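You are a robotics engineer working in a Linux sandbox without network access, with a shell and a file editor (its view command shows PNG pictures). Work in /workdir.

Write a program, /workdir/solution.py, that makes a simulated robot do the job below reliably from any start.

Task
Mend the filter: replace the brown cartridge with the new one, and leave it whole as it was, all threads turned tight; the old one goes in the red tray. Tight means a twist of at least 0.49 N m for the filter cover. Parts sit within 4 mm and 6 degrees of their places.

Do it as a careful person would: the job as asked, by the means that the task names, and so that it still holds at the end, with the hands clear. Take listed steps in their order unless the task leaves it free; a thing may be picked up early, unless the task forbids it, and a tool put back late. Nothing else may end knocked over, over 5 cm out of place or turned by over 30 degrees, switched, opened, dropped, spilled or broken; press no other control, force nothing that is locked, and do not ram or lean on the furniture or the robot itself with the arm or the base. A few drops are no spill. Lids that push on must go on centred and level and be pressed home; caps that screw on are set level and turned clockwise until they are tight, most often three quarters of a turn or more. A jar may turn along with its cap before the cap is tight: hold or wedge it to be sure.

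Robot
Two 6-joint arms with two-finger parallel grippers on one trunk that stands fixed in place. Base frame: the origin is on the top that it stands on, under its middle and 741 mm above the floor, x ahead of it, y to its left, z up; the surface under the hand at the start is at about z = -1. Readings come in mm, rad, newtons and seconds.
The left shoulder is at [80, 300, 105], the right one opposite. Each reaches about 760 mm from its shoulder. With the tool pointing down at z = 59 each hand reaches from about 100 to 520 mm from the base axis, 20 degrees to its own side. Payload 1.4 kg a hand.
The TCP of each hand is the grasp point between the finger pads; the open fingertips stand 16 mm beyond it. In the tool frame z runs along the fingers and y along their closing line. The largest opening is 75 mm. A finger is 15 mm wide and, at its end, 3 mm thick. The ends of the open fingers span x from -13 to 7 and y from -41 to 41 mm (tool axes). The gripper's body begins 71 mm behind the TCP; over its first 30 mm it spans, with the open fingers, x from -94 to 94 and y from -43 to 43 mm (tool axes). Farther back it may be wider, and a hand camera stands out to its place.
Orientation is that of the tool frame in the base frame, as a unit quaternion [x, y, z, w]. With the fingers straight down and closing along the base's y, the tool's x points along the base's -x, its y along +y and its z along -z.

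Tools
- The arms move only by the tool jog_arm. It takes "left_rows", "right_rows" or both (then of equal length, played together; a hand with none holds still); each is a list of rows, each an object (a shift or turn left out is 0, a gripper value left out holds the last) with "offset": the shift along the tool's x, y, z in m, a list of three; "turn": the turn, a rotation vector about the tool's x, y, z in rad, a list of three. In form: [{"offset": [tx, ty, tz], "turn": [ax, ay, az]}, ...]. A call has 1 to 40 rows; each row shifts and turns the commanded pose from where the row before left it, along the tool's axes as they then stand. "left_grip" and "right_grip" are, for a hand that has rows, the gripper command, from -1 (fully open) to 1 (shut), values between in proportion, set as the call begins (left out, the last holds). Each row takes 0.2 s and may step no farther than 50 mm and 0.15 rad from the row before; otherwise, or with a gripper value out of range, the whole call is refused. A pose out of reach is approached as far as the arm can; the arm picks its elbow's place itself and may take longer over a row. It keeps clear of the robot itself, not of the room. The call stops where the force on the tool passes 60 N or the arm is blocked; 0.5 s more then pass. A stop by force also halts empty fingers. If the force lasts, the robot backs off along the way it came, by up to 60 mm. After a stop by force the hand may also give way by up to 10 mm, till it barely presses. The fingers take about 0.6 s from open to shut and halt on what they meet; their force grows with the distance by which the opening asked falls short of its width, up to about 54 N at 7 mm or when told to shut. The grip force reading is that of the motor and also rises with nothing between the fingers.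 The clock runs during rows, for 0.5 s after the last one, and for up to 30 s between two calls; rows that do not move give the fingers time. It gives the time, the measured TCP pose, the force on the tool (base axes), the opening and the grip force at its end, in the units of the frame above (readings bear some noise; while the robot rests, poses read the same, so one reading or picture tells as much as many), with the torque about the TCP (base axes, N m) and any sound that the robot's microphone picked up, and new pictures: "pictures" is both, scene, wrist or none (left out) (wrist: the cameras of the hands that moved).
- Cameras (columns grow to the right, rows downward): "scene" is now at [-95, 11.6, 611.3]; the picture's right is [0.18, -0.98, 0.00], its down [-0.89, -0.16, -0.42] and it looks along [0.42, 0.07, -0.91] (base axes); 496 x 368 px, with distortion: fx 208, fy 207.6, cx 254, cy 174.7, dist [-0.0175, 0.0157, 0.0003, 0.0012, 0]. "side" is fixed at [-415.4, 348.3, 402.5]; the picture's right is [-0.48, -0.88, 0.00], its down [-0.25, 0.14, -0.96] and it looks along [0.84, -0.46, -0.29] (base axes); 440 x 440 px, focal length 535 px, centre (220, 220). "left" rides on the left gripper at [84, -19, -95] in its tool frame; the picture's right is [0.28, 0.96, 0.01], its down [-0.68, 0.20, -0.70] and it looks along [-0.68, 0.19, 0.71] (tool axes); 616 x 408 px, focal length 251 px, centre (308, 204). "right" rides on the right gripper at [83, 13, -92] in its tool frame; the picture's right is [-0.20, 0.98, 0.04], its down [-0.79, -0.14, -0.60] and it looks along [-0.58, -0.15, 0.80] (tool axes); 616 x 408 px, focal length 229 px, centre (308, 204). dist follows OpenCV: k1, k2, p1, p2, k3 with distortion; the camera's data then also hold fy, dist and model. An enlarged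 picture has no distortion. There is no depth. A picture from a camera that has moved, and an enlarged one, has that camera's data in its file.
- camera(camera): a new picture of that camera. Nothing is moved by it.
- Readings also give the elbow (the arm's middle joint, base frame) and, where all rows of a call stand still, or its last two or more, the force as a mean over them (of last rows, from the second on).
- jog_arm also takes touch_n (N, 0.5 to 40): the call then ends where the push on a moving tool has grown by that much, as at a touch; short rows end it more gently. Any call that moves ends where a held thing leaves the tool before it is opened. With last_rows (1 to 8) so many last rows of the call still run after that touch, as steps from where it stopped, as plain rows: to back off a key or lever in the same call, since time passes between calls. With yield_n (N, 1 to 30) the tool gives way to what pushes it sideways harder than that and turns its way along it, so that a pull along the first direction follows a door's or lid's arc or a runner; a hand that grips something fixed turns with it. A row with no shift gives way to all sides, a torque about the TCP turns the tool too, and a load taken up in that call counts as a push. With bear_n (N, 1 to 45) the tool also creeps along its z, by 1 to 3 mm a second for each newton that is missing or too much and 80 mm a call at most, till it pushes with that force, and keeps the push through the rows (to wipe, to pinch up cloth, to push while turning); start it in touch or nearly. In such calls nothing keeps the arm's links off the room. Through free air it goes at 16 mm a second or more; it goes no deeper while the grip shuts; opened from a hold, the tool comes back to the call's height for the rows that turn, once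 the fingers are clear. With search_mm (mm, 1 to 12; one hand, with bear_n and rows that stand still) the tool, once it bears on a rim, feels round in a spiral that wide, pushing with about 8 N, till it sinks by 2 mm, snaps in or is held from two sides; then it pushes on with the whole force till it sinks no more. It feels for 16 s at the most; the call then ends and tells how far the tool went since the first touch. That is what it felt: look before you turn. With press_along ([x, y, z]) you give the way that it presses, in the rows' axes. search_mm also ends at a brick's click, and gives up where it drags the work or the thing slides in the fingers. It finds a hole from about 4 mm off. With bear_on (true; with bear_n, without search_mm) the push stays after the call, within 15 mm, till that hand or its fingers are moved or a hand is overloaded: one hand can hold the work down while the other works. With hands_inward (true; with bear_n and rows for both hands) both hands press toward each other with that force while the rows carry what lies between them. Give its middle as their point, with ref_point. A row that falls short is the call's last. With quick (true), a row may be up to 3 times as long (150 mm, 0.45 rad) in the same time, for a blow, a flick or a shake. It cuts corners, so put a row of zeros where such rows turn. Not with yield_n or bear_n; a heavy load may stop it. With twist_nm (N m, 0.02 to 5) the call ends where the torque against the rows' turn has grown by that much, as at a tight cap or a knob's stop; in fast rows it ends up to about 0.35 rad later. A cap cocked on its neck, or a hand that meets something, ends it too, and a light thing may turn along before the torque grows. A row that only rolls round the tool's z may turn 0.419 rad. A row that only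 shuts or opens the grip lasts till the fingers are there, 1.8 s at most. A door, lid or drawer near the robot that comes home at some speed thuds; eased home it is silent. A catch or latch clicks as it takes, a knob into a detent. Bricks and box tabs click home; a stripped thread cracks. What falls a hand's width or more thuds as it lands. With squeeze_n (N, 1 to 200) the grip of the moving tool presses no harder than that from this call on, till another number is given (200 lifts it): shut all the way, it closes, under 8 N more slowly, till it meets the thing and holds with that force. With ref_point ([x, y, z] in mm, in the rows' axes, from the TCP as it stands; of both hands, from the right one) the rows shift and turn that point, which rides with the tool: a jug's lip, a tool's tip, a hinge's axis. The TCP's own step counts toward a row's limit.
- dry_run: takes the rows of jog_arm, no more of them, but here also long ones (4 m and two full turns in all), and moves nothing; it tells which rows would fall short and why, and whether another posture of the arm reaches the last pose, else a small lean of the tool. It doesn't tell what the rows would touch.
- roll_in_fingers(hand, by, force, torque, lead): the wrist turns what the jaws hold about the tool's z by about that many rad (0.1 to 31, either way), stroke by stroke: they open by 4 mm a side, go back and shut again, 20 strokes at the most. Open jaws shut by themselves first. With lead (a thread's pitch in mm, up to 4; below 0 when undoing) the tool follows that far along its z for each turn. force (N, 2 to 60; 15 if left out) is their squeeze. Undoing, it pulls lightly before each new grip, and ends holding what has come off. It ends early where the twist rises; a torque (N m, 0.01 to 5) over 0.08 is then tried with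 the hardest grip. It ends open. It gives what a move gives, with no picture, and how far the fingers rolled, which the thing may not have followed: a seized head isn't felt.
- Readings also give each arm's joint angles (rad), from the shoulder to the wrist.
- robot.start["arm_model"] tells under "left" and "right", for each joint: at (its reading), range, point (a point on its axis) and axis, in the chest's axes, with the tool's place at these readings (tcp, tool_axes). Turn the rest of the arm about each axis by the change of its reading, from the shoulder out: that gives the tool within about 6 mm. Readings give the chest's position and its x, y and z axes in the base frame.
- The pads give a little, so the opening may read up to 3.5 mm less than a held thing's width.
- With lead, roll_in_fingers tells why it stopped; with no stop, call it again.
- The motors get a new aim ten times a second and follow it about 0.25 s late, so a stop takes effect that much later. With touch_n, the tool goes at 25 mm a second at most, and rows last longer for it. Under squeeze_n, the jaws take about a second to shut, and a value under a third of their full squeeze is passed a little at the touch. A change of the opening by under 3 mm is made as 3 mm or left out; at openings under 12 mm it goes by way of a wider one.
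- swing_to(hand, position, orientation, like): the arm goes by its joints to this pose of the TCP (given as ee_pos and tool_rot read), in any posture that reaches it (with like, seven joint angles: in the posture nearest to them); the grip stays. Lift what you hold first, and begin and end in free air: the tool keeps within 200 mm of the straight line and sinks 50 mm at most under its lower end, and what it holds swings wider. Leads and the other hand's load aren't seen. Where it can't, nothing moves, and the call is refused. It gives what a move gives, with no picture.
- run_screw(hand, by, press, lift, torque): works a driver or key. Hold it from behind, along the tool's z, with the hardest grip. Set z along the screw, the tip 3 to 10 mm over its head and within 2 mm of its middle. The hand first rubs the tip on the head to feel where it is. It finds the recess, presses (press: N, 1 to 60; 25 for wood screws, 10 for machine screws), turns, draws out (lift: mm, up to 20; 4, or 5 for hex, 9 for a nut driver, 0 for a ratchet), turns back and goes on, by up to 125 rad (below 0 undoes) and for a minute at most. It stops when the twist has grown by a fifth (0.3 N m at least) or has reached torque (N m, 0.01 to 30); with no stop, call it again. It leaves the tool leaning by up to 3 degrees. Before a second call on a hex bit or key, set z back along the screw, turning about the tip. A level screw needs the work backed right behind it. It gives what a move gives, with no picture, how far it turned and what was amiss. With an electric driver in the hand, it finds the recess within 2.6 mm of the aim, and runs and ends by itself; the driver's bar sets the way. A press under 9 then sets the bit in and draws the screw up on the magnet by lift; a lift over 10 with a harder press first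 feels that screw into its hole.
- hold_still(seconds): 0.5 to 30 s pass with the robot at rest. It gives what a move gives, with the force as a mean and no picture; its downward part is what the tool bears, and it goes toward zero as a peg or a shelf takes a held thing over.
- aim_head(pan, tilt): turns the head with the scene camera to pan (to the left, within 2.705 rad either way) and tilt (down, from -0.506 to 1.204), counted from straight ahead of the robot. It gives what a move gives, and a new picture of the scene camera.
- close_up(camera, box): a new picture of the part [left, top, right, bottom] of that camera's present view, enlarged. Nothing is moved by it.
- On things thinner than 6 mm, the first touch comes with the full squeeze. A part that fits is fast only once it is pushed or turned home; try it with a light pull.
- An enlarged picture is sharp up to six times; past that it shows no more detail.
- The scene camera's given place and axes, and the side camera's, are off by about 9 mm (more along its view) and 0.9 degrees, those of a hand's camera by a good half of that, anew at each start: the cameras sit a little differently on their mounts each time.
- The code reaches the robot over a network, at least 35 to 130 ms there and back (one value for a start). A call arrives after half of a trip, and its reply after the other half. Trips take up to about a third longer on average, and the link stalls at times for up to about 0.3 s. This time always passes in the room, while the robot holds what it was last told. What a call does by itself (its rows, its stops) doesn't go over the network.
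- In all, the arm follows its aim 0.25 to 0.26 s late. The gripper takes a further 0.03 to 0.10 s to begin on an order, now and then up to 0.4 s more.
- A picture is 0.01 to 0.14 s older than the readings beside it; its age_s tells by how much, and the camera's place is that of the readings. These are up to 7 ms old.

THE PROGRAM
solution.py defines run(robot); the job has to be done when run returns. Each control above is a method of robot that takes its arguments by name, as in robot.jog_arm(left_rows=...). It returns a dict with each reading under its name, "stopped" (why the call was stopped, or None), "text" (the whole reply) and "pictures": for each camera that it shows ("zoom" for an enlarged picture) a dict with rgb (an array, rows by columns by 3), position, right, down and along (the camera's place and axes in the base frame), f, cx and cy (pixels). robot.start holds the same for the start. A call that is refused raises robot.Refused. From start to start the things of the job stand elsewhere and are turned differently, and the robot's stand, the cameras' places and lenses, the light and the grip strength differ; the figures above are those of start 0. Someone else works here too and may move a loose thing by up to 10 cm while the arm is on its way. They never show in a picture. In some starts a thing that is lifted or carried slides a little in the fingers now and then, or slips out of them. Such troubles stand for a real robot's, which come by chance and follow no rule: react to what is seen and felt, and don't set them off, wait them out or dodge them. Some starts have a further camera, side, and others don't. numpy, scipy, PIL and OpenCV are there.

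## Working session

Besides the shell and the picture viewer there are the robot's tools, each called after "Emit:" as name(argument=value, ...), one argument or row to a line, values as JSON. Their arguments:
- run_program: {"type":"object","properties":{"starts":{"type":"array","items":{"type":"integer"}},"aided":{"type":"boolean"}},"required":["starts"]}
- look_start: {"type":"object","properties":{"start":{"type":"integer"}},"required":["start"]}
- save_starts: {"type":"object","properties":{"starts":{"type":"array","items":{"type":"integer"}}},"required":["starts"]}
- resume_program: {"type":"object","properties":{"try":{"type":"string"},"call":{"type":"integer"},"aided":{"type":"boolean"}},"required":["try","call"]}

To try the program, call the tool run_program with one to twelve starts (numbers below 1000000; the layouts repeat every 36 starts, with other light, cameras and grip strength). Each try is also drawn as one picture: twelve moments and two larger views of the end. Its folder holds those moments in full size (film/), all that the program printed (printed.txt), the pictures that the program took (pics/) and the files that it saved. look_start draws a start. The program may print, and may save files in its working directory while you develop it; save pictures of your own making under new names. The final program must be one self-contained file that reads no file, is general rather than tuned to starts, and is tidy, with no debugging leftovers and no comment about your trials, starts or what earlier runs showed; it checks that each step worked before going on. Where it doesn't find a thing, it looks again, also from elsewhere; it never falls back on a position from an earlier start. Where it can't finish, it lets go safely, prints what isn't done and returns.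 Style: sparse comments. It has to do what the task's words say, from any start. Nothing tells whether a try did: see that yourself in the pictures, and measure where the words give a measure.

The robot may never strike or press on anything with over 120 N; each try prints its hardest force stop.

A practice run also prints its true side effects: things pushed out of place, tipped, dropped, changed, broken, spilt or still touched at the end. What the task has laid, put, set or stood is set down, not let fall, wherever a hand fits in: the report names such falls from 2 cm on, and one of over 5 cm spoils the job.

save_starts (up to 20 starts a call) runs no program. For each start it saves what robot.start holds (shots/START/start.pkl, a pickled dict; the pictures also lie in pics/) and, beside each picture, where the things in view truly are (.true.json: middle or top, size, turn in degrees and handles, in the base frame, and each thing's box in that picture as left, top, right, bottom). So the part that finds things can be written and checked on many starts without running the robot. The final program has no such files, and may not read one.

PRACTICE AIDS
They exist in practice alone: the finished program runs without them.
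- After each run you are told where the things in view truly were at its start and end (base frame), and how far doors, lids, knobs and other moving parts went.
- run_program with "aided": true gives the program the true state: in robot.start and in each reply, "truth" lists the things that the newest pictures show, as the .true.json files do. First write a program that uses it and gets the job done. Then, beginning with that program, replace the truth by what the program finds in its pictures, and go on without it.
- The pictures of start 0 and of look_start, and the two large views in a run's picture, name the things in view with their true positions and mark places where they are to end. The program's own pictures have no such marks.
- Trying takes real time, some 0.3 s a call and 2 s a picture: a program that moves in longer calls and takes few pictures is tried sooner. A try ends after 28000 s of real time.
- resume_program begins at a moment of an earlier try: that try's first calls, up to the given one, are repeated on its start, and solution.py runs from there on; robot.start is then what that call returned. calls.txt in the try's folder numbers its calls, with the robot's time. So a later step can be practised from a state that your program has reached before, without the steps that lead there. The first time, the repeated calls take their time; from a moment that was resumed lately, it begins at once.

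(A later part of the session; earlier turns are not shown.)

```bash
cd /workdir && cat src/c_parts.py src/d_survey.py src/f_world.py
```

```text
# ---------------------------------------------------------------- the things

CARTRIDGE_SEAT = 20.0
PLUG_SEAT = 115.0
COVER_SHUT, COVER_LOOSE = 30.5, 40.5
TRAY_FLOOR = 4.0
PITCH = 4.0


def box(x, y, low, high):
    return grid([-x, x], [-y, y], [low, high])


def rings(*profile):
    circle = about(UP, np.arange(12) * 30 * DEG)[..., 0]
    return np.vstack([1.03 * r * circle + z * UP for r, z in profile])


def rounded_square(half, radius, z):
    quarter, arc = (grid(range(4), np.linspace(0, 1, 4)) * np.pi / 2).T
    return (np.sqrt(2) * (half - radius) * about(UP, quarter + np.pi / 4) + radius * about(UP, quarter + arc))[..., 0] + z * UP


def raised(solids, height):
    return [solid.raised(height) for solid in solids]


def spins(stop, step):
    return Pose(R=about(UP, np.arange(0, stop, step) * DEG))


def tipped(height, tilt, stop, step):
    return list(spins(stop, step) @ Pose(height * UP, about([0, 1, 0], tilt * DEG)))


def holds(tip_height, leans):
    """Tool poses in a part's frame with the lowest corners of the fingers at that height, close to its axis."""
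    lean = np.array(leans) * DEG
    corner = aim(0.0, lean) @ [6, 0, 16]
    return list(Pose(tip_height * UP - corner * [0.8, 0, 1], aim(0.0, lean)))


def finger_solids(width):
    levels = [(-5.5, 6.1, 2.8, 16), (-27.5, 7, 7.15, -11.7), (-45, 8, 16.3, -36)]
    solids = []
    for side in (-1, 1):
        cuts = [[(x, side * (width / 2 + y), z) for x, y in ((a, 0), (b, 0), (b, t), (a, t / 2))] for a, b, t, z in levels]
        solids += [Hull(cuts[0] + cuts[1], "dark"), Hull(cuts[1] + cuts[2], "dark")]
    return solids


PALM = [Hull(grid([-60, 9], [-70, 70], [-75, -34]), "none")]
PLATE = [Hull(box(79, 61, 1, 5), "dark", 1)]
SOCKET = [Lathe([(0, 6), (56, 6), (56, 24), (52.3, 30), (42.6, 30), (42.6, 41.8), (41.2, 44.4), (34.4, 44.4), (34.4, 20), (0, 20)], "blue")]
COLLAR = [Lathe([(44.6, 0), (49.4, 0), (49.4, 18.5), (43, 30), (36.1, 30), (44.6, 20)], "blue")]
CAP = [Lathe([(0, 135), (41, 135), (41, 137), (38, 140), (0, 140)], "blue"), Lathe([(0, 133), (39, 133), (39, 135), (0, 135)], "none")]
HANDLE = [Hull(box(26.75, 5, 142, 158.8), "blue", 3)]


class Thing:
    """Something on the table. Its frame lies in the middle of its foot."""

    fallen, play = (), [3, 4, 0.08, 0.02]

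    def __init__(self, name, solids, corners, upright=(Pose(),)):
        self.name, self.solids, self.corners, self.upright = name, solids, corners, list(upright)
        self.planes = np.unique(ConvexHull(corners).equations.round(4), axis=0)
        self.middle = corners[:, 2].max() / 2 * UP
        self.radius, self.extent = norm(corners[:, :2]).max(), norm(corners - self.middle).max()
        self.pose = self.origin = None
        self.lost = True

    @property
    def centre(self):
        return self.pose(self.middle)

    @property
    def spot(self):
        """Where it stands, leans or lies."""
        return self.pose.p if self.pose.tilt < 45 * DEG else self.centre

    @property
    def bottom(self):
        return self.pose(self.corners)[:, 2].min()

    @property
    def top(self):
        return self.pose(self.corners)[:, 2].max()

    def gap(self, points):
        normals = self.pose.R @ self.planes[:, :3].T
        return ((points - self.pose.p) @ normals + self.planes[:, 3]).max(axis=-1)

    def slid(self, view, pose):
        return pose


class Cartridge(Thing):
    seat, fallen, play = CARTRIDGE_SEAT, tipped(27.5, 90, 180, 12), [3, 1.5, 0.08, 0.02]
    holds, best_lean, squeeze, weight = holds(88, range(25, 76, 10)) + holds(106, [85, 92]), 45 * DEG, 45, 0.7
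    sides = [(end @ spin, 55.0) for end in (Pose(), Pose(125 * UP, np.diag([1, -1, -1]))) for spin in spins(360, 15)]

    def __init__(self, name, paint, bore=()):
        tube = Lathe([(14, 0), (27.5, 0), (27.5, 125), (14, 125)], paint, bore)
        super().__init__(name, [tube], rings(*((27.5, z) for z in np.linspace(0, 125, 4))))

    def slid(self, view, pose):
        """A cartridge slides along its axis: its top is where the colour changes most."""
        slides, smooth = np.arange(-13.5, 39, 1.5), cv2.morphologyEx(view.rgb, cv2.MORPH_CLOSE, np.ones((9, 9)))
        poses, facing = pose @ Pose().raised(-slides), bearing(pose.inverse()(view.pose.p)) + np.linspace(-0.5, 0.5, 15)
        near, far = (view.project(poses(r * about(UP, facing)[..., 0] + 125 * UP)) for r in (27.5, -27.5))
        up = unit(near[0] - near[-1])
        rim = np.where(dot(near - far, up).mean(axis=1)[:, None, None] > 0, near, far)
        step = np.median(norm(np.log(View.sample(smooth, rim + 3 * up) / View.sample(smooth, rim - 3 * up))), axis=1)
        return poses[np.argmax((step + 0.4) * (1 + 0.4 * np.exp(-(slides / 5) ** 2)))]


class Plug(Thing):
    seat, fallen = CARTRIDGE_SEAT + PLUG_SEAT, tipped(3.8, 25, 360, 60) + tipped(27.4, 146, 360, 45) + tipped(27, 180, 1, 1)
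    holds, best_lean, squeeze, weight = holds(16.5, [25, 35, 45]), 35 * DEG, 45, 0.1
    sides = [(spin, 18.0) for spin in spins(360, 15)]

    def __init__(self):
        profile = [(0, 0), (9, 0), (13, 10), (30, 10), (30, 13), (9, 13), (9, 27), (0, 27)]
        super().__init__("guide plug", [Lathe(profile, "yellow")], rings((9, 0), (30, 11.5), (9, 27)))


class Cover(Thing):
    seat, fallen = COVER_LOOSE, tipped(50, 94, 360, 10)
    holds, best_lean, squeeze, weight = holds(144, [20, 30, 40, 45, 50, 55, 60, 65, 78, 90]), 52 * DEG, 200, 2.0
    sides = list(zip(spins(360, 90), [16.0, 59.5] * 2))

    def __init__(self):
        super().__init__("cover", COLLAR + CAP + HANDLE, rings((49, 0), (49, 20), (44, 60), (42, 100), (41, 138), (30, 162)))


class Base(Thing):
    def __init__(self):
        super().__init__("filter", PLATE + SOCKET, np.vstack([box(80, 62, 0, 6), box(80, 6, 0, 22), rings((55, 28), (42, 44))]))


class Tray(Thing):
    def __init__(self):
        shell = Hull(np.vstack([rounded_square(73, 16, 3), rounded_square(79, 19, 35)]), "red", 1.5)
        super().__init__("red tray", [shell], box(80, 80, 0, 35), spins(90, 10))


class Leaflet(Thing):
    def __init__(self):
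        face = np.vstack([grid([-92, -89], [-211, 211], [0]), grid([52, 55], [-211, 211], [267])])
        stand = np.vstack([face, box(96, 211, 0, 3), grid([75], [-211, 211], [267])])
        super().__init__("leaflet", [Hull(face, "white")], stand, Pose(R=about(UP, np.arange(-45, 46, 5) * DEG)))


class Mast(Thing):
    def __init__(self):
        super().__init__("mast", [], np.vstack([rings((56, 0), (55, 100)), rings((37, 560)) - [160, 0, 0]]))
        self.pose = Pose()


# ---------------------------------------------------------------- calibration

class Survey:
    """A Kalman filter for the place of the filter and the errors of the joint readings and camera mounts."""

    BASE = slice(0, 4)
    JOINTS = {"left": slice(4, 10), "right": slice(10, 16)}
    MOUNT = {"left": slice(16, 22), "right": slice(22, 28), "scene": slice(28, 34)}

    def __init__(self, start):
        self.chains = {hand: Chain(start, hand) for hand in self.JOINTS}
        self.mounts = {hand: tool_reading(start, hand).inverse() @ camera_pose(start["pictures"][hand]) for hand in self.JOINTS}
        joints, mount = np.array([0.8, 0.8, 0.7, 1.6, 1.3, 2.3]) * DEG, [5, 5, 5] + [0.5 * DEG] * 3
        self.scale = np.r_[50, 50, 8, 0.2, joints, joints, mount, mount, 8, 8, 14, [0.8 * DEG] * 3]
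        self.state, self.spread = np.zeros(34), np.diag(self.scale ** 2)

    def offsets(self, hand):
        return self.state[self.JOINTS[hand]]

    def base(self, state):
        return Pose(state[:3], about(UP, state[3]))

    def tool(self, view, state):
        chain = self.chains[view.name]
        motors = chain.inverse(view.told @ self.mounts[view.name].inverse())
        return chain.forward(motors - view.play + state[self.JOINTS[view.name]])

    def camera(self, view, state):
        error = state[self.MOUNT[view.name]]
        told = self.tool(view, state) @ self.mounts[view.name] if view.name in self.mounts else view.told
        return told @ Pose(error[:3], rot(error[3:]))

    def drift(self, hand, travel):
        k = self.JOINTS[hand]
        self.spread[k, k] += np.eye(6) * min(travel, 1.0) * (0.1 * DEG) ** 2

    def linearised(self, view, place, seen, pivot, state):
        def miss(x):
            return seen.step_to(view.pose @ self.camera(view, x).inverse() @ place(x), pivot)

        now = miss(state)
        return now, np.column_stack([(miss(state + step) - now) / step.sum() for step in np.diag(self.scale / 100)])

    def doubt(self, view, place, pivot):
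        slopes = self.linearised(view, place, place(self.state), pivot, self.state)[1]
        spread = np.sqrt(np.diag(slopes @ self.spread @ slopes.T))
        return np.array([spread[:2].max(), spread[2], spread[3:5].max(), spread[5]]) + [2, 2, 0.01, 0.01]

    def update(self, view, place, fit, pivot, play=np.zeros(6)):
        """Learns from a fit of something whose pose is place(state), give or take its play."""
        noise = np.diag(np.square(np.r_[0.5, 0.5, 0.5, 0.004, 0.004, 0.004] + play))
        weight = np.linalg.solve(np.eye(6) + fit.information @ noise, fit.information)
        prior, state = np.linalg.inv(self.spread), self.state
        for _ in range(2):
            miss, slopes = self.linearised(view, place, fit.pose, pivot, state)
            self.spread = np.linalg.inv(prior + slopes.T @ weight @ slopes)
            state = state - self.spread @ (slopes.T @ weight @ miss + prior @ (state - self.state))
        self.state, before = state, view.pose
        view.pose = self.camera(view, state)
        return view.pose @ before.inverse() @ fit.pose


# ---------------------------------------------------------------- where things are, and ways between them

class World:
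    def __init__(self, robot):
        self.link, self.survey = Link(robot), Survey(robot.start)
        self.arms = [Arm(hand, self.link, self.survey) for hand in ("left", "right")]
        self.base, self.cover, self.plug, self.tray, self.leaflet = Base(), Cover(), Plug(), Tray(), Leaflet()
        self.old, self.new = Cartridge("old cartridge", "brown"), Cartridge("new cartridge", "white", bore=(0, 3))
        self.things = [self.base, self.cover, self.plug, self.old, self.new, self.tray, self.leaflet, Mast()]
        self.greys = {name: View(name, robot.start["pictures"][name]).grey for name in ("left", "right", "scene")}
        self.overview, self.threaded = None, True
        self.variety, self.dice = 0.0, np.random.default_rng(0)

    @property
    def table(self):
        return self.survey.state[2]

    def other(self, arm):
        return self.arms[1 - self.arms.index(arm)]

    def holder(self, part):
        return next((arm for arm in self.arms if arm.load is part), None)

    def standing(self):
        return [thing for thing in self.things if thing.pose is not None and not self.holder(thing)]

    def stack(self, point):
        """The things that stand under or round a point."""
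        return [thing for thing in self.standing() if norm((thing.spot - point)[:2]) < np.clip(thing.radius, 36, 60)]

    def solids_but(self, *things):
        return [(thing.solids, thing.pose) for thing in self.things if not thing.lost and thing not in (*things, self.tray)]

    # -------- pictures

    def view(self, name, picture):
        view = View(name, picture, self.greys[name])
        view.play = next((arm.play for arm in self.arms if arm.hand == name), view.play)
        view.pose = self.survey.camera(view, self.survey.state)
        for arm in self.arms:
            if arm.load:
                arm.load.pose = arm.pose @ arm.grip
            if arm.hand == name:
                view.fingers = [(finger_solids(arm.width) + PALM, view.pose.inverse() @ arm.pose)]
            else:
                view.mask(np.vstack(arm.balls(arm.joints)))
        return view

    def photo(self, name):
        view = self.view(name, self.link.call("camera", camera=name)["pictures"][name])
        if name == "scene":
            self.overview = view
        return view

    def turn_head(self, pan):
        self.overview = self.view("scene", self.link.call("aim_head", pan=pan, tilt=0.95)["pictures"]["scene"])

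    def close_up(self, centre, radius):
        wide = self.overview
        wide.pose = self.survey.camera(wide, self.survey.state)
        half = wide.size / 2 * np.clip(2 * radius * wide.scale(centre) / wide.size[1], 1 / 6, 1)
        uv = np.clip(wide.project(centre), half, wide.size - half)
        return self.view("scene", self.link.call("close_up", camera="scene", box=np.r_[uv - half, uv + half].tolist())["pictures"]["zoom"])

    def match(self, thing, view, guess, doubt, pivot=None):
        rest = doubt, thing.middle if pivot is None else pivot, self.solids_but(thing)
        fit, least = Fit([view], thing.solids, guess, *rest), 0.6
        if thing is self.cover and not self.holder(thing) and fit.quality > 0.3 and (thing.lost or fit.quality < 0.75):
            spun = Fit([view], thing.solids, best_spin([view], thing.solids, fit.pose), *rest)
            fit = spun if thing.lost or spun.quality > fit.quality + 0.05 else fit
            least = 0.6 if thing.lost else 0.42 if self.threaded else 0.5
        return fit if fit.quality > least and fit.length > min(1.5 * thing.extent, 300) else None

    # -------- calibration

    def learn(self, view, place, fit, pivot, play=np.zeros(6)):
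        seen = self.survey.update(view, place, fit, pivot, play)
        base = self.survey.base(self.survey.state)
        shift = base.p - self.base.pose.p
        for thing in self.standing():
            if thing.solids:
                thing.pose = thing.pose.shifted(shift)
        self.base.pose = base
        return seen

    def register(self, view):
        """Corrects the view and its arm by the filter's base, and by the cover while that is on its thread."""
        survey, base, cover = self.survey, self.base, self.cover
        fit = self.match(base, view, base.pose, survey.doubt(view, survey.base, base.middle))
        if fit:
            self.learn(view, survey.base, fit, base.middle)
        if self.threaded:
            seat = base.pose.inverse() @ cover.pose

            def place(state):
                return survey.base(state) @ seat

            fit = self.match(cover, view, cover.pose, survey.doubt(view, place, cover.middle) + [0, 1, 0, 0.1])
            if fit:
                seen = self.learn(view, place, fit, cover.middle, [0.3, 0.3, 2, 0.002, 0.002, 0.2])
                cover.pose = Pose([*base.pose.p[:2], seen.p[2]], about(UP, seen.yaw))
        return fit is not None

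    def register_whole(self, view, least=0.62):
        parts, pivot = (self.base, self.cover, self.plug, self.old), 90 * UP
        solids = self.base.solids + raised(COLLAR + CAP, self.cover.pose.p[2] - self.table) + raised(self.old.solids, CARTRIDGE_SEAT)
        doubt, others = self.survey.doubt(view, self.survey.base, pivot), self.solids_but(*parts)
        for tilt in ([0, 0, 0], [1, 0, 0], [-1, 0, 0], [0, 1, 0], [0, -1, 0]):
            guess = self.base.pose.turned(1.5 * doubt[2] * np.array(tilt), self.base.pose(pivot))
            fit = Fit([view], solids, guess, doubt, pivot, others)
            if fit.quality > least and fit.length > 400:
                self.learn(view, self.survey.base, fit, pivot, [1.5, 1.5, 1.5, 0.01, 0.01, 0.02])
                return True
        return False

    def register_fingers(self, arm, view):
        view.fingers = []
        fit = Fit([view], finger_solids(arm.width), arm.pose, [5, 5, 0.008, 0.006], np.zeros(3), [(PALM, arm.pose)])
        if fit.quality > 0.7:
            self.survey.update(view, lambda state: self.survey.tool(view, state), fit, np.zeros(3))
        view.fingers = [(finger_solids(arm.width) + PALM, view.pose.inverse() @ arm.pose)]

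    def find_filter(self):
        shape = SOCKET + raised(COLLAR + CAP, COVER_SHUT) + raised(self.old.solids, CARTRIDGE_SEAT)
        for guess in itertools.islice(candidates(self.photo("scene"), shape, [Pose()]), 3):
            view = self.close_up(guess(90 * UP), 130)
            fit = Fit([view], shape, guess, [10, 10, 0.015, 0], 90 * UP)
            if fit.quality > 0.45:
                self.survey.state[Survey.BASE] = [*fit.pose.p[:2], 0, best_spin([view], PLATE, fit.pose, [(shape, fit.pose)]).yaw]
                self.base.pose = self.survey.base(self.survey.state)
                self.old.pose = self.base.pose.raised(CARTRIDGE_SEAT)
                self.plug.pose = self.old.pose.raised(PLUG_SEAT)
                handle = best_spin([view], CAP + HANDLE, fit.pose.raised(COVER_SHUT))
                self.cover.pose = Pose(self.base.pose(COVER_SHUT * UP), about(UP, handle.yaw))
                self.base.lost = self.old.lost = self.plug.lost = self.cover.lost = False
                if self.register_whole(view) or self.register_whole(view, 0.45):
                    self.register(view)
                return True
        return False

    # -------- loose things

    def plausible(self, thing, guess, view):
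        """Nothing stands inside the filter, and what is printed on the leaflet does not count."""
        point, board = guess(thing.middle[None]), self.leaflet.pose
        if np.all(thing.planes @ np.r_[guess.inverse()(self.base.centre), 1] < 0):
            return False
        return self.leaflet.lost or not self.leaflet.solids[0].hits(board.inverse()(point), unit(view.pose.p - point) @ board.R, 0, 2000)[0]

    def hidden(self, thing):
        view = self.overview
        whole, rest = (Outline(view, thing.solids, thing.pose, others, 4.0) for others in ((), self.solids_but(thing)))
        return len(rest.points) == 0 or view.shows(rest.points).sum() < 0.6 * len(whole.points)

    def find(self, thing, camera="scene", hints=()):
        """Looks for a thing where it was, where it may well be, and then all over the table."""
        view = self.photo(camera)
        if thing.pose is not None and (self.confirm(thing, thing.pose, view) or not thing.lost and self.hidden(thing)):
            return True
        thing.lost = True
        shifts = grid(*[[-4, 0, 4]] * 3)
        hints = sorted(hints, key=lambda hint: -Outline(view, thing.solids, hint, gap=4.0).scores(shifts, 3).max())
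        if any(self.confirm(thing, hint, view) for hint in hints[:3]):
            return True
        for rests in (thing.upright, thing.fallen):
            guesses = candidates(view, thing.solids, [rest.raised(self.table) for rest in rests])
            guesses = (guess for guess in guesses if self.plausible(thing, guess, view))
            if any(self.confirm(thing, guess, view) for guess in itertools.islice(guesses, 4)):
                return True
        return False

    def confirm(self, thing, guess, view):
        if view.name == "scene":
            view = self.close_up(guess(thing.middle), thing.extent + 30)
        height = self.survey.doubt(view, lambda state: guess.raised(state[2] - self.table), thing.middle)[1]
        doubt = [5, max(height - 3, 1), 0.01, 0.08] if guess.tilt < 0.08 else [5, height, 0.12, 0.15]
        fit = self.match(thing, view, guess, doubt)
        if fit:
            thing.pose, thing.lost = fit.pose, False
        return fit is not None

    def viewpoint(self, arm, target, height, swing=0.0, room=20):
        """A posture from which the hand's camera sees a column of that height, if there is one."""
        turn, lean, back, z = grid(np.arange(-60, 61, 15) * DEG, np.arange(15, 56, 10) * DEG, range(70, 220, 35), range(150, 290, 30)).T
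        azimuth = arm.heading(target) + turn
        tools = Pose(target - back[:, None] * about(UP, azimuth)[..., 0], aim(azimuth, lean)).raised(z)
        seen = (tools @ arm.lens).inverse()(target + rings((70, 0), (50, height))[::2])
        cut = np.maximum(np.abs(seen[..., :2]) / np.maximum(seen[..., 2:], 1) - [1.0, 0.66], 0).sum(axis=(1, 2))
        q = arm.chain.inverse(tools)
        cost = self.strain(arm, q, room=room) + 100 * cut + 25 * np.abs(turn - swing) + norm(seen).mean(axis=1) / 10
        return q[cost.argmin()] if np.isfinite(cost.min()) else None

    def free_spots(self, arm, part):
        """Bare places on the table for a part, best first."""
        view = self.overview
        spots = grid(range(110, 460, 20), range(-400, 401, 20), [self.table])
        patch = spots[:, None] + rings((part.radius + 15, 0), (part.radius / 2, 0))
        light, tint = (View.sample(view.maps[name], view.project(patch)) for name in ("light", "tint"))
        doubt = 3 * (~view.shows(patch)).mean(axis=1) + 3 * tint.mean(axis=1) + 2 * np.maximum(np.ptp(light, axis=1) - 0.3, 0)
        column = spots[:, None] + np.outer([0, 1, 2], part.middle)
        room = np.min([thing.gap(column).min(axis=1) for thing in self.standing() if thing is not part], axis=0) - part.radius
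        lanes = [thing.pose.p - 130 * unit((thing.pose.p - start) * [1, 1, 0]) for thing in (self.base, self.new, self.tray)
                 for start in (view.pose.p, *(one.foot for one in self.arms)) if norm((thing.pose.p - start)[:2]) < 520]
        lane = norm((spots[:, None] - lanes)[..., :2]).min(axis=1) - part.radius
        feet = np.array([norm((spots - one.foot)[:, :2]) for one in (arm, self.other(arm))])
        stretched = np.clip((norm((self.base.pose.p - arm.foot)[:2]) - 460) / 80, 0, 1)
        cost = (doubt + np.maximum(70 - room, 0) / 40 + np.maximum(70 - lane, 0) * part.middle[2] / 5000
                + [1, stretched] @ ((feet - 290) / 130) ** 2 + norm(spots - self.base.pose.p) / 600)
        usable = (room > 20) & (feet.min(axis=0) > 120 + part.radius)
        return spots[usable][np.argsort(cost[usable])]

    # -------- planning

    def gaps(self, arm, q, width=None, ignore=(), loaded=False):
        """For each posture, the distances to the table, the robot and each thing."""
        base, upper, fore, wrist, hand = arm.balls(q, width)
        if loaded:
            hand = np.concatenate([hand, carried(arm.chain.forward(q) @ arm.grip, np.pad(arm.load.corners, ((0, 0), (0, 1))))], axis=-2)
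        balls, other = np.concatenate([upper, fore, wrist, hand], axis=-2), self.other(arm)
        own = np.concatenate([base, upper], axis=-2)[..., None, :]
        gaps = [(balls[..., 2] - balls[..., 3]).min(axis=-1) - self.table,
                between(balls, np.vstack(other.balls(other.joints))) - 15,
                (norm(hand[..., None, :, :3] - own[..., :3]) - hand[..., None, :, 3] - own[..., 3]).min(axis=(-1, -2))]
        gaps += [(thing.gap(balls[..., :3]) - balls[..., 3]).min(axis=-1) for thing in self.standing() if thing not in ignore]
        return np.stack(gaps, axis=-1)

    @staticmethod
    def crowding(gaps):
        return np.sum((np.maximum(45 - gaps, 0) / 12) ** 3, axis=-1)

    def strain(self, arm, q, width=None, ignore=(), room=4):
        """How awkward these postures are: infinite where the arm cannot go, and shuffled a little after a mishap."""
        slack = arm.slack(q)
        cost, able = np.full(slack.shape, np.inf), slack > 0
        if able.any():
            gaps = self.gaps(arm, q[able], width, ignore)
            cramp = (np.maximum(0.2 - slack[able], 0) / 0.07) ** 3 + 3 * q[able][:, 5] ** 2
            cost[able] = np.where(gaps.min(axis=-1) > room, self.crowding(gaps) + cramp, np.inf)
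        return cost + self.variety * self.dice.random(cost.shape)

    def route(self, arm, goal):
        """Joint waypoints to a posture: the cheapest way through postures above and beside the direct one."""
        chain, start, loaded = arm.chain, arm.joints, arm.load is not None
        share, out, up = grid(np.linspace(0, 1, 5), [-130, -60, 0, 70], [0, 40, 90, 150, 210]).T
        direct = chain.forward(start + np.outer(share, goal - start))
        nodes = chain.inverse(direct.shifted(out[:, None] * about(UP, arm.heading(direct.p))[..., 0]).raised(up))
        nodes = np.clip(nodes, chain.low + 0.12, chain.high - 0.12)
        nodes = np.vstack([start, goal, nodes[arm.slack(nodes) > 0]])
        gaps = self.gaps(arm, nodes, loaded=loaded)
        least = np.minimum(gaps[:2].min(axis=0), 10) - 3
        nodes = nodes[np.all(gaps > least, axis=1)]
        cost = norm((nodes[:, None] - nodes) * arm.LEVERS) + 30
        checked = np.eye(len(nodes), dtype=bool)
        while True:
            total, before = dijkstra(np.where(checked, cost, cost * (1 + checked.sum() / 300)), indices=1, return_predecessors=True)
            if not np.isfinite(total[0]):
                raise Trouble(f"the {arm.hand} arm finds no free way")
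            way = [0]
            while way[-1] != 1:
                way.append(before[way[-1]])
            fresh = [(a, b) for a, b in itertools.pairwise(way) if not checked[a, b]]
            if not fresh:
                return nodes[way[1:]]
            for a, b in fresh:
                q = np.linspace(nodes[a], nodes[b], int(cost[a, b] / 18) + 2)
                gaps = self.gaps(arm, q, loaded=loaded)
                passable = np.all(gaps > least) and arm.slack(q).min() > min(arm.slack(start), 0) - 0.01
                cost[a, b] = cost[b, a] = cost[a, b] * (1 + self.crowding(gaps).mean()) if passable else np.inf
                checked[a, b] = checked[b, a] = True

    def travel(self, arm, goal):
        if norm((goal - arm.joints) * arm.LEVERS) > 10:
            arm.follow(self.route(arm, goal), 28 if arm.load else 42)
```

```bash
cd /workdir && cat src/e_arm.py; cat tools/hooks.py tmp/inj2.py tools/offline.py tmp/p3.py
```

```text
# ---------------------------------------------------------------- moving an arm

class Trouble(Exception):
    """A step did not work out."""


def tool_reading(readings, hand):
    return Pose(readings[hand + "_ee_pos"], Rotation.from_quat(readings[hand + "_tool_rot"]).as_matrix())


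def beads(a, b, radius, end_radius=None):
    ends = np.r_[a, radius], np.r_[b, end_radius or radius]
    return np.linspace(*ends, int(norm(ends[1] - ends[0]) / max(1.2 * radius, 18)) + 2)


def carried(pose, balls):
    centres = pose(balls[:, :3])
    return np.concatenate([centres, np.broadcast_to(balls[:, 3:], centres.shape[:-1] + (1,))], axis=-1)


def between(balls, others):
    square = dot(balls[..., :3], balls[..., :3])[..., None] - 2 * balls[..., :3] @ others[:, :3].T + dot(others[:, :3], others[:, :3])
    return (np.sqrt(np.abs(square)) - others[:, 3] - balls[..., 3:]).min(axis=(-1, -2))


class Link:
    def __init__(self, robot):
        self.robot, self.readings = robot, dict(robot.start)

    def call(self, name, **arguments):
        try:
            reply = getattr(self.robot, name)(**arguments)
        except self.robot.Refused as refusal:
            raise Trouble(f"{name} was refused: {refusal}") from refusal
        self.readings.update(reply)
        return reply


class Arm:
    """One arm, in corrected joint angles. Its commands lead by the joints' friction, backlash and sag."""

    FRICTION = np.array([0.43, 0.14, 1.15, 1.3, 1.0, 0.85]) * DEG
    FRICTION_PER_REACH = np.array([0, 0.00295, 0, 0, 0, 0]) * DEG
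    BACKLASH = np.array([0.2, 0.03, 0.03, 0.07, 0.16, 0.11]) * DEG
    STIFFNESS = np.array([75, 75, 75, 10, 10, 10]) * 1000.0
    LEVERS = np.array([350, 350, 300, 200, 170, 120])
    OPEN = 75.0

    def __init__(self, hand, link, survey):
        self.hand, self.link, self.survey, self.chain = hand, link, survey, survey.chains[hand]
        self.foot, self.lens = self.chain.points[0], survey.mounts[hand]
        self.command, self.in_step, self.shut = tool_reading(link.readings, hand), True, False
        self.drag, self.play, self.trim = np.zeros(6), np.zeros(6), np.zeros((2, 6))
        self.load = self.grip = None
        self.faults = 0
        foot, shoulder, elbow, pitch, wrist = self.chain.points[:5]
        crest = elbow + 55 * np.cross(unit(pitch - elbow), self.chain.axes[1])
        motor = wrist - 55 * self.chain.axes[4] * np.sign(self.chain.axes[4] @ self.chain.tool.R[:, 0])
        self.limbs = [beads(foot - 25 * UP, shoulder, 46), beads(shoulder, elbow, 40, 46), beads(crest, pitch, 42, 38), beads(wrist, motor, 38)]
        self.rest = self.chain.inverse(Pose(self.foot * [1, 1, 0] + [240, 0, 300], aim(0.0, 55 * DEG)))

    def reading(self, name):
        return self.link.readings[f"{self.hand}_{name}"]

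    @property
    def width(self):
        return self.reading("gripper_width")

    @property
    def gripping(self):
        return self.shut and self.width > 6

    @property
    def joints(self):
        return self.chain.inverse(tool_reading(self.link.readings, self.hand)) + self.survey.offsets(self.hand) - self.play

    @property
    def pose(self):
        return self.chain.forward(self.joints)

    def heading(self, point):
        return bearing(point - self.foot)

    def reach(self, q):
        return norm((self.chain.links(q)[3](self.chain.points[4]) - self.foot)[..., :2])

    def slack(self, q):
        """How far these postures are from the joint limits and from singular ones (rad)."""
        limits = np.minimum(self.chain.margin(q) - 0.02, self.chain.margin(q - self.survey.offsets(self.hand)) - 0.04)
        return np.min([limits, (self.reach(q) - 60) / 300, np.sin(q[..., 4]) - 0.3, (q[..., 2] - 0.55) / 2], axis=0)

    def reaches(self, poses):
        return self.slack(self.chain.inverse(poses)).min() > min(self.slack(self.joints), 0) - 0.03

    def hand_balls(self, width):
        camera = self.lens([0, 0, -13])
        balls = [beads((-44, 0, -95), (-44, 0, -135), 32), beads((-15, 0, -130), camera, 9), [np.r_[camera, 22]],
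                 beads((-14, -26, -78), (-14, 26, -78), 20), beads((-72, -22, -88), (-72, 22, -88), 26)]
        for side in (-1, 1):
            y = side * (width / 2 + 2)
            balls += [beads((3, y, 13), (-5, y + 16 * side, -54), 3, 16), beads((-3, y, 13), (-40, y + 6 * side, -40), 3, 10),
                      beads((-50, y + 12 * side, -54), (-80, y + 14 * side, -60), 15)]
        return np.vstack(balls)

    def balls(self, q, width=None):
        """Balls that cover the base, the three links and the hand."""
        links = self.chain.links(q)
        hand = carried(links[5] @ self.chain.tool, self.hand_balls(width or self.width))
        return [carried(link, limb) for link, limb in zip(links, self.limbs)] + [hand]

    def directions(self):
        return (1 + np.outer([1, -1], self.drag)) / 2

    def give(self, q):
        """How far each joint gives under a newton that lifts the tool."""
        return (self.chain.forward(q + 1e-3 * np.eye(6)).p[:, 2] - self.chain.forward(q).p[2]) / 1e-3 / self.STIFFNESS

    def learn(self, miss):
        if self.load:
            give = self.give(self.joints)
            extra = np.clip(dot(miss, give) / dot(give, give), -self.load.weight, 5 - self.load.weight)
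            self.load.weight, miss = self.load.weight + 0.5 * extra, miss - extra * give
        self.trim = np.clip(self.trim + 0.5 * self.directions() * np.clip(miss, -DEG, DEG), -1.2 * DEG, 1.2 * DEG)

    def lead(self, q, push):
        """How far the command has to lie beyond a posture, for the hand to get there and push down with that force."""
        sag = ((self.load.weight if self.load else 0) - push) * self.give(q)
        friction = self.FRICTION + self.FRICTION_PER_REACH * self.reach(q) + self.BACKLASH
        return sag + self.drag * friction + np.sum(self.directions() * self.trim, axis=0)

    def resync(self):
        """Sets the robot's commanded pose to the measured one; stops and twist limits shift it."""
        here = tool_reading(self.link.readings, self.hand)
        with contextlib.suppress(Trouble):
            self.link.call("swing_to", hand=self.hand, position=list(self.reading("ee_pos")),
                           orientation=list(self.reading("tool_rot")), like=list(self.reading("joint angles")))
            self.in_step = False
        if not self.in_step:
            self.command, self.in_step, self.drag = here, True, np.zeros(6)

    def jog(self, aims, still=1, **options):
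        """Moves the command through these joint angles. Returns why it stopped early, if it did."""
        if not self.in_step:
            self.resync()
        rows = []
        for q in aims:
            goal = self.chain.forward(np.clip(q - self.survey.offsets(self.hand), self.chain.low + 0.01, self.chain.high - 0.01))
            step = self.command.inverse() @ goal
            turn = rotvec(step.R)
            n = int(max(norm(step.p) / 48, norm(turn) / 0.145)) + 1
            rows += [{"offset": (step.p @ rot(turn * k / n) / n / 1000).tolist(), "turn": (turn / n).tolist()} for k in range(n)]
            self.command = goal
        rows += [{}] * still
        for k in range(0, len(rows), 40):
            self.in_step = False
            reply = self.link.call("jog_arm", **{self.hand + "_rows": rows[k:k + 40]}, **options)
            if reply["stopped"] or "out of reach" in reply["text"]:
                return reply["stopped"] or "out of reach"
            self.in_step = True
        return None

    def follow(self, waypoints, pace, free=True, push=0.0, **options):
        """Goes through joint waypoints at up to pace mm a row. In free air it has to arrive, and learns from its miss."""
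        if not self.in_step:
            self.resync()
        corners = np.vstack([self.joints, waypoints])
        along = np.r_[0, np.cumsum(norm(np.diff(corners, axis=0) * self.LEVERS) + 1e-6)]
        eased = (1 - np.cos(np.linspace(0, np.pi, int(1.3 * along[-1] / pace) + 2))) / 2
        path = np.column_stack([np.interp(eased * along[-1], along, column) for column in corners.T])
        aims = []
        for q, step in zip(path[1:], np.diff(path, axis=0)):
            self.drag = np.clip(self.drag + step / (0.12 * DEG), -1, 1)
            aims.append(q + self.lead(q, push))
        self.survey.drift(self.hand, along[-1] / 300)
        stopped = self.jog(aims, **options)
        for step in np.diff(path + np.outer(eased, self.joints - path[-1]), axis=0):
            self.play = np.clip(self.play + step, -self.BACKLASH, self.BACKLASH)
        if self.load and not self.gripping:
            raise Trouble(f"the {self.load.name} slipped out of the {self.hand} hand")
        if free:
            if stopped or norm(self.pose.p - self.chain.forward(path[-1]).p) > 22:
                raise Trouble(f"the {self.hand} arm fell short: {stopped or 'held up'}")
            self.learn(np.clip(path[-1] - self.joints, -2 * DEG, 2 * DEG))

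    def move(self, goal, pace=12, **options):
        start = self.pose
        step = np.outer(np.linspace(0, 1, 7)[1:], start.step_to(goal))
        line = start.turned(step[:, 3:], start.p).shifted(step[:, :3])
        if not self.reaches(line):
            raise Trouble(f"the {self.hand} arm cannot reach that far")
        self.follow(self.chain.inverse(line), pace, **options)

    def settle(self, goal, tolerance=1.5):
        for _ in range(4):
            miss = self.pose.step_to(goal, self.grip.p if self.load else np.zeros(3))
            if norm(miss[:3]) < tolerance and norm(miss[3:]) < 0.5 * DEG * tolerance:
                break
            self.move(goal)

    def relax(self):
        self.jog([self.joints + self.play], still=0)
        self.resync()

    def fingers(self, width, squeeze=200):
        self.shut = width == 0
        self.jog([], still=3, squeeze_n=squeeze, **{self.hand + "_grip": 1 - 2 * min(width / self.OPEN, 1)})




# ---- development hooks
import pickle, time, traceback, base64, zlib
np.set_printoptions(precision=1, suppress=True, linewidth=220)
NAMES = {'cover': 'filter cover', 'guide plug': 'yellow guide plug', 'old cartridge': 'brown cartridge', 'new cartridge': 'cartridge', 'red tray': 'red tray', 'leaflet': 'leaflet'}
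class Dev: T = {}; n = 0; npic = 0; depth = 0; t = 0; job = None; log = None; cases = []; snaps = {}; moves = []; resume = None; resumes = []; exp = None; rel = {}
def v(x, k=1): return '[' + ' '.join(f'{a:.{k}f}' for a in np.ravel(x)) + ']'
def log(*a): print(f'{Dev.n:4d} {Dev.t:4.0f} ' + ' ' * Dev.depth, *a, file=Dev.log, flush=True)
def true(name):
    t = Dev.T.get(NAMES.get(name))
    return f"T{v(t['centre'], 0)} y{t['yaw']:.0f} t{t['tilt']}" if t else ''
def flat(o):
    d = {}
    for k, x in vars(o).items():
        if isinstance(x, Pose) and k in ('pose', 'grip', 'origin'): d[k] = ('Pose', x.p.copy(), x.R.copy())
        elif isinstance(x, Thing) and k == 'load': d[k] = ('Thing', x.name)
        elif k in ('corners', 'planes', 'middle', 'radius', 'extent', 'rest', 'scale', 'foot'): pass
        elif isinstance(x, (np.ndarray, float, int, bool, np.bool_)) or k == 'greys': d[k] = ('', pickle.loads(pickle.dumps(x)))
    return d
def members(job):
    w = job.world
    return {'job': job, 'world': w, 'survey': w.survey, **{a.hand: a for a in w.arms}, **{t.name: t for t in w.things}}
def restore(job, snap):
    M = members(job)
    for name, d in snap.items():
        for k, (kind, *x) in d.items():
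            x = Pose(*x) if kind == 'Pose' else M[x[0]] if kind else x[0]
            if name in M and (not isinstance(x, np.ndarray) or np.shape(getattr(M[name], k, x)) == x.shape): setattr(M[name], k, x)
class Proxy:
    def __init__(s, robot):
        s.robot = robot; s.start = robot.start; s.Refused = robot.Refused; s.rec = []; s.note(robot.start)
    def note(s, r):
        Dev.t = r.get('time_s', Dev.t)
        held = {NAMES[a.load.name]: a for a in Dev.job.world.arms if a.load} if Dev.job else {}
        for t in r.get('truth', []):
            o = Dev.T.get(t['name'])
            if o and 'centre' in t and norm(np.subtract(t['centre'], o['centre'])) > 4 and t['name'] not in held:
                log('!! MOVED', t['name'], v(o['centre'], 0), '->', v(t['centre'], 0), 'tilt', t['tilt'])
            Dev.T[t['name']] = t
    def __getattr__(s, name):
        def f(**kw):
            if Dev.job: Dev.snaps[Dev.n] = {k: flat(o) for k, o in members(Dev.job).items()}
            try: r = getattr(s.robot, name)(**kw)
            except s.Refused as e:
                log('REFUSED', name, e); raise
            Dev.n += 1; s.note(r)
            for p in r.get('pictures', {}).values(): p['index'] = Dev.npic; Dev.npic += 1
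            s.rec.append((name, {k: len(x) if k.endswith('_rows') else x for k, x in kw.items()}, {**r, 'pictures': {c: {k: x for k, x in p.items() if k != 'rgb'} for c, p in r.get('pictures', {}).items()}}))
            extra = [l for l in r['text'].split('\n') if l and not l.startswith(('left_', 'right_', 'chest', 'head pan', 'time_s', 'left joints', 'right joints', 'stops so far')) and 'times; it has' not in l]
            if extra and name not in ('camera', 'close_up', 'dry_run'): log('TEXT', extra)
            return r
        return f
def hook(cls, name, before=None, after=None):
    f = getattr(cls, name, None)
    if f is None: return
    static = isinstance(cls.__dict__.get(name), staticmethod)
    def g(*a, **k):
        if before: log(name, before(*a, **k)); Dev.depth += 1
        t = time.process_time()
        try: r = f(*a, **k)
        finally: Dev.depth -= bool(before)
        if after:
            x = after(r, *a, **k)
            if x is not None: log(name + '>', x, f'({time.process_time() - t:.0f}s cpu)' if time.process_time() - t > 3 and not before else '')
        return r
    setattr(cls, name, staticmethod(g) if static else g)
def nm(*a, **k): return ' '.join(x.name if isinstance(x, Thing) else x.hand if isinstance(x, Arm) else '' for x in a).strip()
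def a_follow(r, arm, way, *a, **k):
    goal = arm.chain.forward(np.atleast_2d(way)[-1]); d = goal.step_to(arm.pose)
    Dev.moves.append(dict(n=Dev.n, hand=arm.hand, cmd=arm.chain.inverse(arm.command), meas=arm.chain.inverse(tool_reading(arm.link.readings, arm.hand)), drag=arm.drag.copy(), miss=arm.joints - np.atleast_2d(way)[-1],
                          free=(a[1] if len(a) > 1 else k.get('free', True)), load=arm.load.name if arm.load else None, truth=Dev.T.get(NAMES[arm.load.name]) if arm.load else None, force=arm.reading('ft_force'), torque=arm.reading('torque')))
    s = f"{arm.hand[0]}{v(arm.pose.p, 0)} az{bearing(arm.pose.axis) / DEG:.0f} ln{180 - arm.pose.tilt / DEG:.0f} e{v(d[:3])}{norm(d[3:]) / DEG:.1f} F{v(arm.reading('ft_force'), 0)} Tz{arm.reading('torque')[2]} w{arm.width:.0f}"
    if arm.load: s += f" B{v((arm.pose @ arm.grip)(arm.load.middle), 0)} {true(arm.load.name)}"
    return s
def a_match(r, w, thing, view, guess, doubt, *a, **k):
    f = Dev.fit
    Dev.cases[-1].update(thing=thing.name, ok=r is not None, truth=Dev.T.get(NAMES.get(thing.name)), held=w.holder(thing) is not None)
    if f.length == 0: return None
    d = guess.step_to(f.pose, thing.middle)
    return f"{thing.name} {view.name if isinstance(view, View) else '+'.join(x.name for x in view)} {'ok' if r else 'NO'} q{f.quality:.2f} L{f.length:.0f} d{v(d[:3])}{v(d[3:] / DEG)} at{v(f.pose(thing.middle))} y{f.pose.yaw / DEG:.0f} t{f.pose.tilt / DEG:.1f} {true(thing.name)}"
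def solid(s): return ('Lathe', s.profile, s.paint, s.bore) if isinstance(s, Lathe) else ('Hull', s.corners, s.paint, s.radius)
def group(g): return [([solid(s) for s in solids], (at.p, at.R)) for solids, at in g]
def a_fit(r, f, views, solids, guess, doubt, pivot, others=()):
    Dev.fit = f
    Dev.cases.append(dict(n=Dev.n, views=[dict(name=x.name, picture=x.meta, grey=x.grey, pose=(x.pose.p, x.pose.R), fingers=group(x.fingers), masks=x.masks) for x in views], solids=group([(solids, guess)]), doubt=doubt, pivot=pivot,
                          others=group(others), pose=(f.pose.p, f.pose.R), quality=f.quality, length=f.length, thing=None))
def a_view(r, x, name, picture, *a): x.meta = {k: y for k, y in picture.items() if k != 'rgb'}; x.masks = []
def a_stock(r, job):
    sv = job.world.survey
    return f"base{v(sv.state[:3])} L{v(sv.offsets('left') / DEG)} R{v(sv.offsets('right') / DEG)} {true('cover')}"
hook(View, '__init__', after=a_view); hook(View, 'mask', after=lambda r, x, balls: x.masks.append(balls.astype(np.float32)))
hook(Fit, '__init__', after=a_fit); hook(Arm, 'follow', after=a_follow); hook(World, 'match', after=a_match)
hook(World, 'register_whole', after=lambda r, w, x, *a: f'{x.name} {r} q{Dev.fit.quality:.2f} L{Dev.fit.length}')
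hook(World, 'route', after=lambda r, w, arm, goal: (lambda g: f"{len(r)} legs, least gap {g:.0f}" if g < 15 else None)(min(w.gaps(arm, np.linspace(a, b, 20), loaded=arm.load is not None).min() for a, b in itertools.pairwise([arm.joints, *r]))))
hook(Arm, 'fingers', after=lambda r, arm, w, *a, **k: f"{arm.hand[0]} {w:.0f} -> {arm.width} force {arm.reading('grip_force')} at{v(arm.pose.p)}")
hook(Job, 'turn', after=lambda r, j, arm, angle, *a, **k: f"{angle / DEG:.0f} -> {r / DEG:.1f} {true('cover')}")
hook(Job, 'take_stock', before=nm, after=a_stock)
for _n in 'calibrate grasp take put line_up carry unscrew screw_down withdraw review rock_out give_up'.split(): hook(Job, _n, before=nm)
for _n in 'comes_up descend touch_down engage snug'.split(): hook(Job, _n, before=nm, after=lambda r, *a, **k: r)
hook(World, 'find', after=lambda r, w, t, *a, **k: None if r else f'{t.name} NOT FOUND {a[:1]} {true(t.name)}')
Trouble.__init__ = lambda s, *a: log('TROUBLE', *a)
def a_job(r, job, robot):
    Dev.job = job
    if Dev.resume:
        restore(job, Dev.resume[1]); job.world.link.readings.update(robot.robot.start)
        for arm in job.world.arms: arm.in_step = False
        job.world.photo('scene')
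hook(Job, '__init__', after=a_job)
_run = run
def run(robot):
    Dev.log = Dev.log or open('log.txt', 'w'); p = Proxy(robot)
    if Dev.resumes: Dev.resume = min(Dev.resumes, key=lambda r: norm(np.r_[robot.start['left_ee_pos'], robot.start['right_ee_pos'], robot.start['time_s']] - r[3]))
    if Dev.resume:
        p.start = Dev.resume[0]; Dev.n = Dev.resume[2]
        for pic in p.start['pictures'].values(): pic['rgb'] = np.full(pic['shape'], 128, np.uint8)
    try:
        if Dev.exp: Dev.exp(Job(p))
        else: _run(p)
    except Exception:
        log(traceback.format_exc()); print('CRASH', traceback.format_exc().splitlines()[-1])
    finally:
        log('END', *[f'| {n} {true(n)}' for n in NAMES])
        start = {**p.start, 'pictures': {c: {**{k: x for k, x in q.items() if k != 'rgb'}, 'shape': np.shape(q['rgb'])} for c, q in p.start['pictures'].items()}}
        pickle.dump(dict(start=start, calls=p.rec, cases=Dev.cases, snaps=Dev.snaps, moves=Dev.moves), open('rec.pkl', 'wb'))

_put = Job.put
def put(job, arm, place):
    w = job.world; k = int(abs(w.link.robot.start['left_ee_pos'][0] * 10 + w.link.robot.start['right_ee_pos'][2] * 10))
    if arm.load is w.plug and not getattr(Dev, 'done', 0):
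        Dev.done = 1; part = arm.load; rng = np.random.default_rng(k)
        goal = job.best_goal(arm, part, arm.grip, job.aside, job.goal_points(arm, part, job.aside))[1]
        d = [0, 8, 60, 130][k % 4]
        log('INJECT', part.name, d)
        arm.move(arm.pose.shifted(d * unit((goal.p - arm.pose.p) * [1, 1, 0]))); arm.fingers(75); arm.load = None; arm.move(arm.pose.raised(10)); arm.load = part; arm.fingers(0)
        raise Trouble('INJECTED drop of the ' + part.name)
    return _put(job, arm, place)
Job.put = put
_step = Job.step
def step(job):
    if job.surveyed and job.at_home(job.world.new) and job.at_home(job.world.plug): raise RuntimeError('STOP plug home')
    return _step(job)
Job.step = step
exec(open('tools/dev.py').read())
class R: Refused=KeyError
def setup(st):
    s,T=shot(st);r=R();r.start=s;J=Job(r);w=J.world
    for th,n in ((w.cover,'filter cover'),(w.plug,'yellow guide plug'),(w.old,'brown cartridge'),(w.new,'cartridge'),(w.tray,'red tray')): th.pose=tpose(T[n]);th.lost=False
    w.leaflet.pose=tpose(T['leaflet'])@Pose(R=about(UP,np.pi/2));w.survey.state[:4]=[*w.cover.pose.p[:2],w.tray.pose.p[2],w.cover.pose.yaw];w.base.pose=w.survey.base(w.survey.state)
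    for a in w.arms: setq(w,a,a.rest)
    w.overview=w.view('scene',s['pictures']['scene'])
    return J,w
def setq(w,a,q,width=None):
    P=a.chain.forward(q);w.link.readings[a.hand+'_ee_pos']=P.p;w.link.readings[a.hand+'_tool_rot']=Rotation.from_matrix(P.R).as_quat()
    if width: w.link.readings[a.hand+'_gripper_width']=width
exec(open('tools/offline.py').read())
rng=np.random.default_rng(1)
for name in sys.argv[1:]:
  res=[]
  for st in SHOTS:
    J,w=setup(st);part=getattr(w,name)
    a,hold,width=J.best_hold(w.cover,J.aside,145);w.cover.pose=J.best_goal(a,w.cover,hold.inverse(),J.aside,J.goal_points(a,w.cover,J.aside))[1]
    a,hold,width=J.best_hold(w.plug,J.aside,45);w.plug.pose=J.best_goal(a,w.plug,hold.inverse(),J.aside,J.goal_points(a,w.plug,J.aside))[1]
    for p in (w.old,w.new,w.plug):
        if p is part: break
        p.pose=Pose(J.homes[p].point)
    origin=part.pose.p*[1,1,0]+w.table*UP
    for k in range(2):
        for _ in range(200):
            part.pose=part.fallen[rng.integers(len(part.fallen))];part.pose=part.pose.shifted(origin+np.r_[rng.normal(size=2)*(40+_),0]-part.centre*[1,1,0])
            if min(t.gap(part.pose(part.corners)).min() for t in w.standing() if t is not part)>3 and min(norm((part.centre-a.foot)[:2]) for a in w.arms)>150: break
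        r=''
        for place in (J.homes[part],J.aside):
            c=J.best_hold(part,place,35)
            if c: r=f"{'H' if place.host else 'a'}{180-np.arccos(-abs(c[1].axis[2]))/DEG:.0f}";break
        res.append(r or f"--({part.centre[0]:.0f},{part.centre[1]:.0f},b{bearing(part.pose.axis)/DEG:.0f},t{part.pose.tilt/DEG:.0f})")
  print(name,sum(r[0]!='-' for r in res),len(res),' '.join(res))
```

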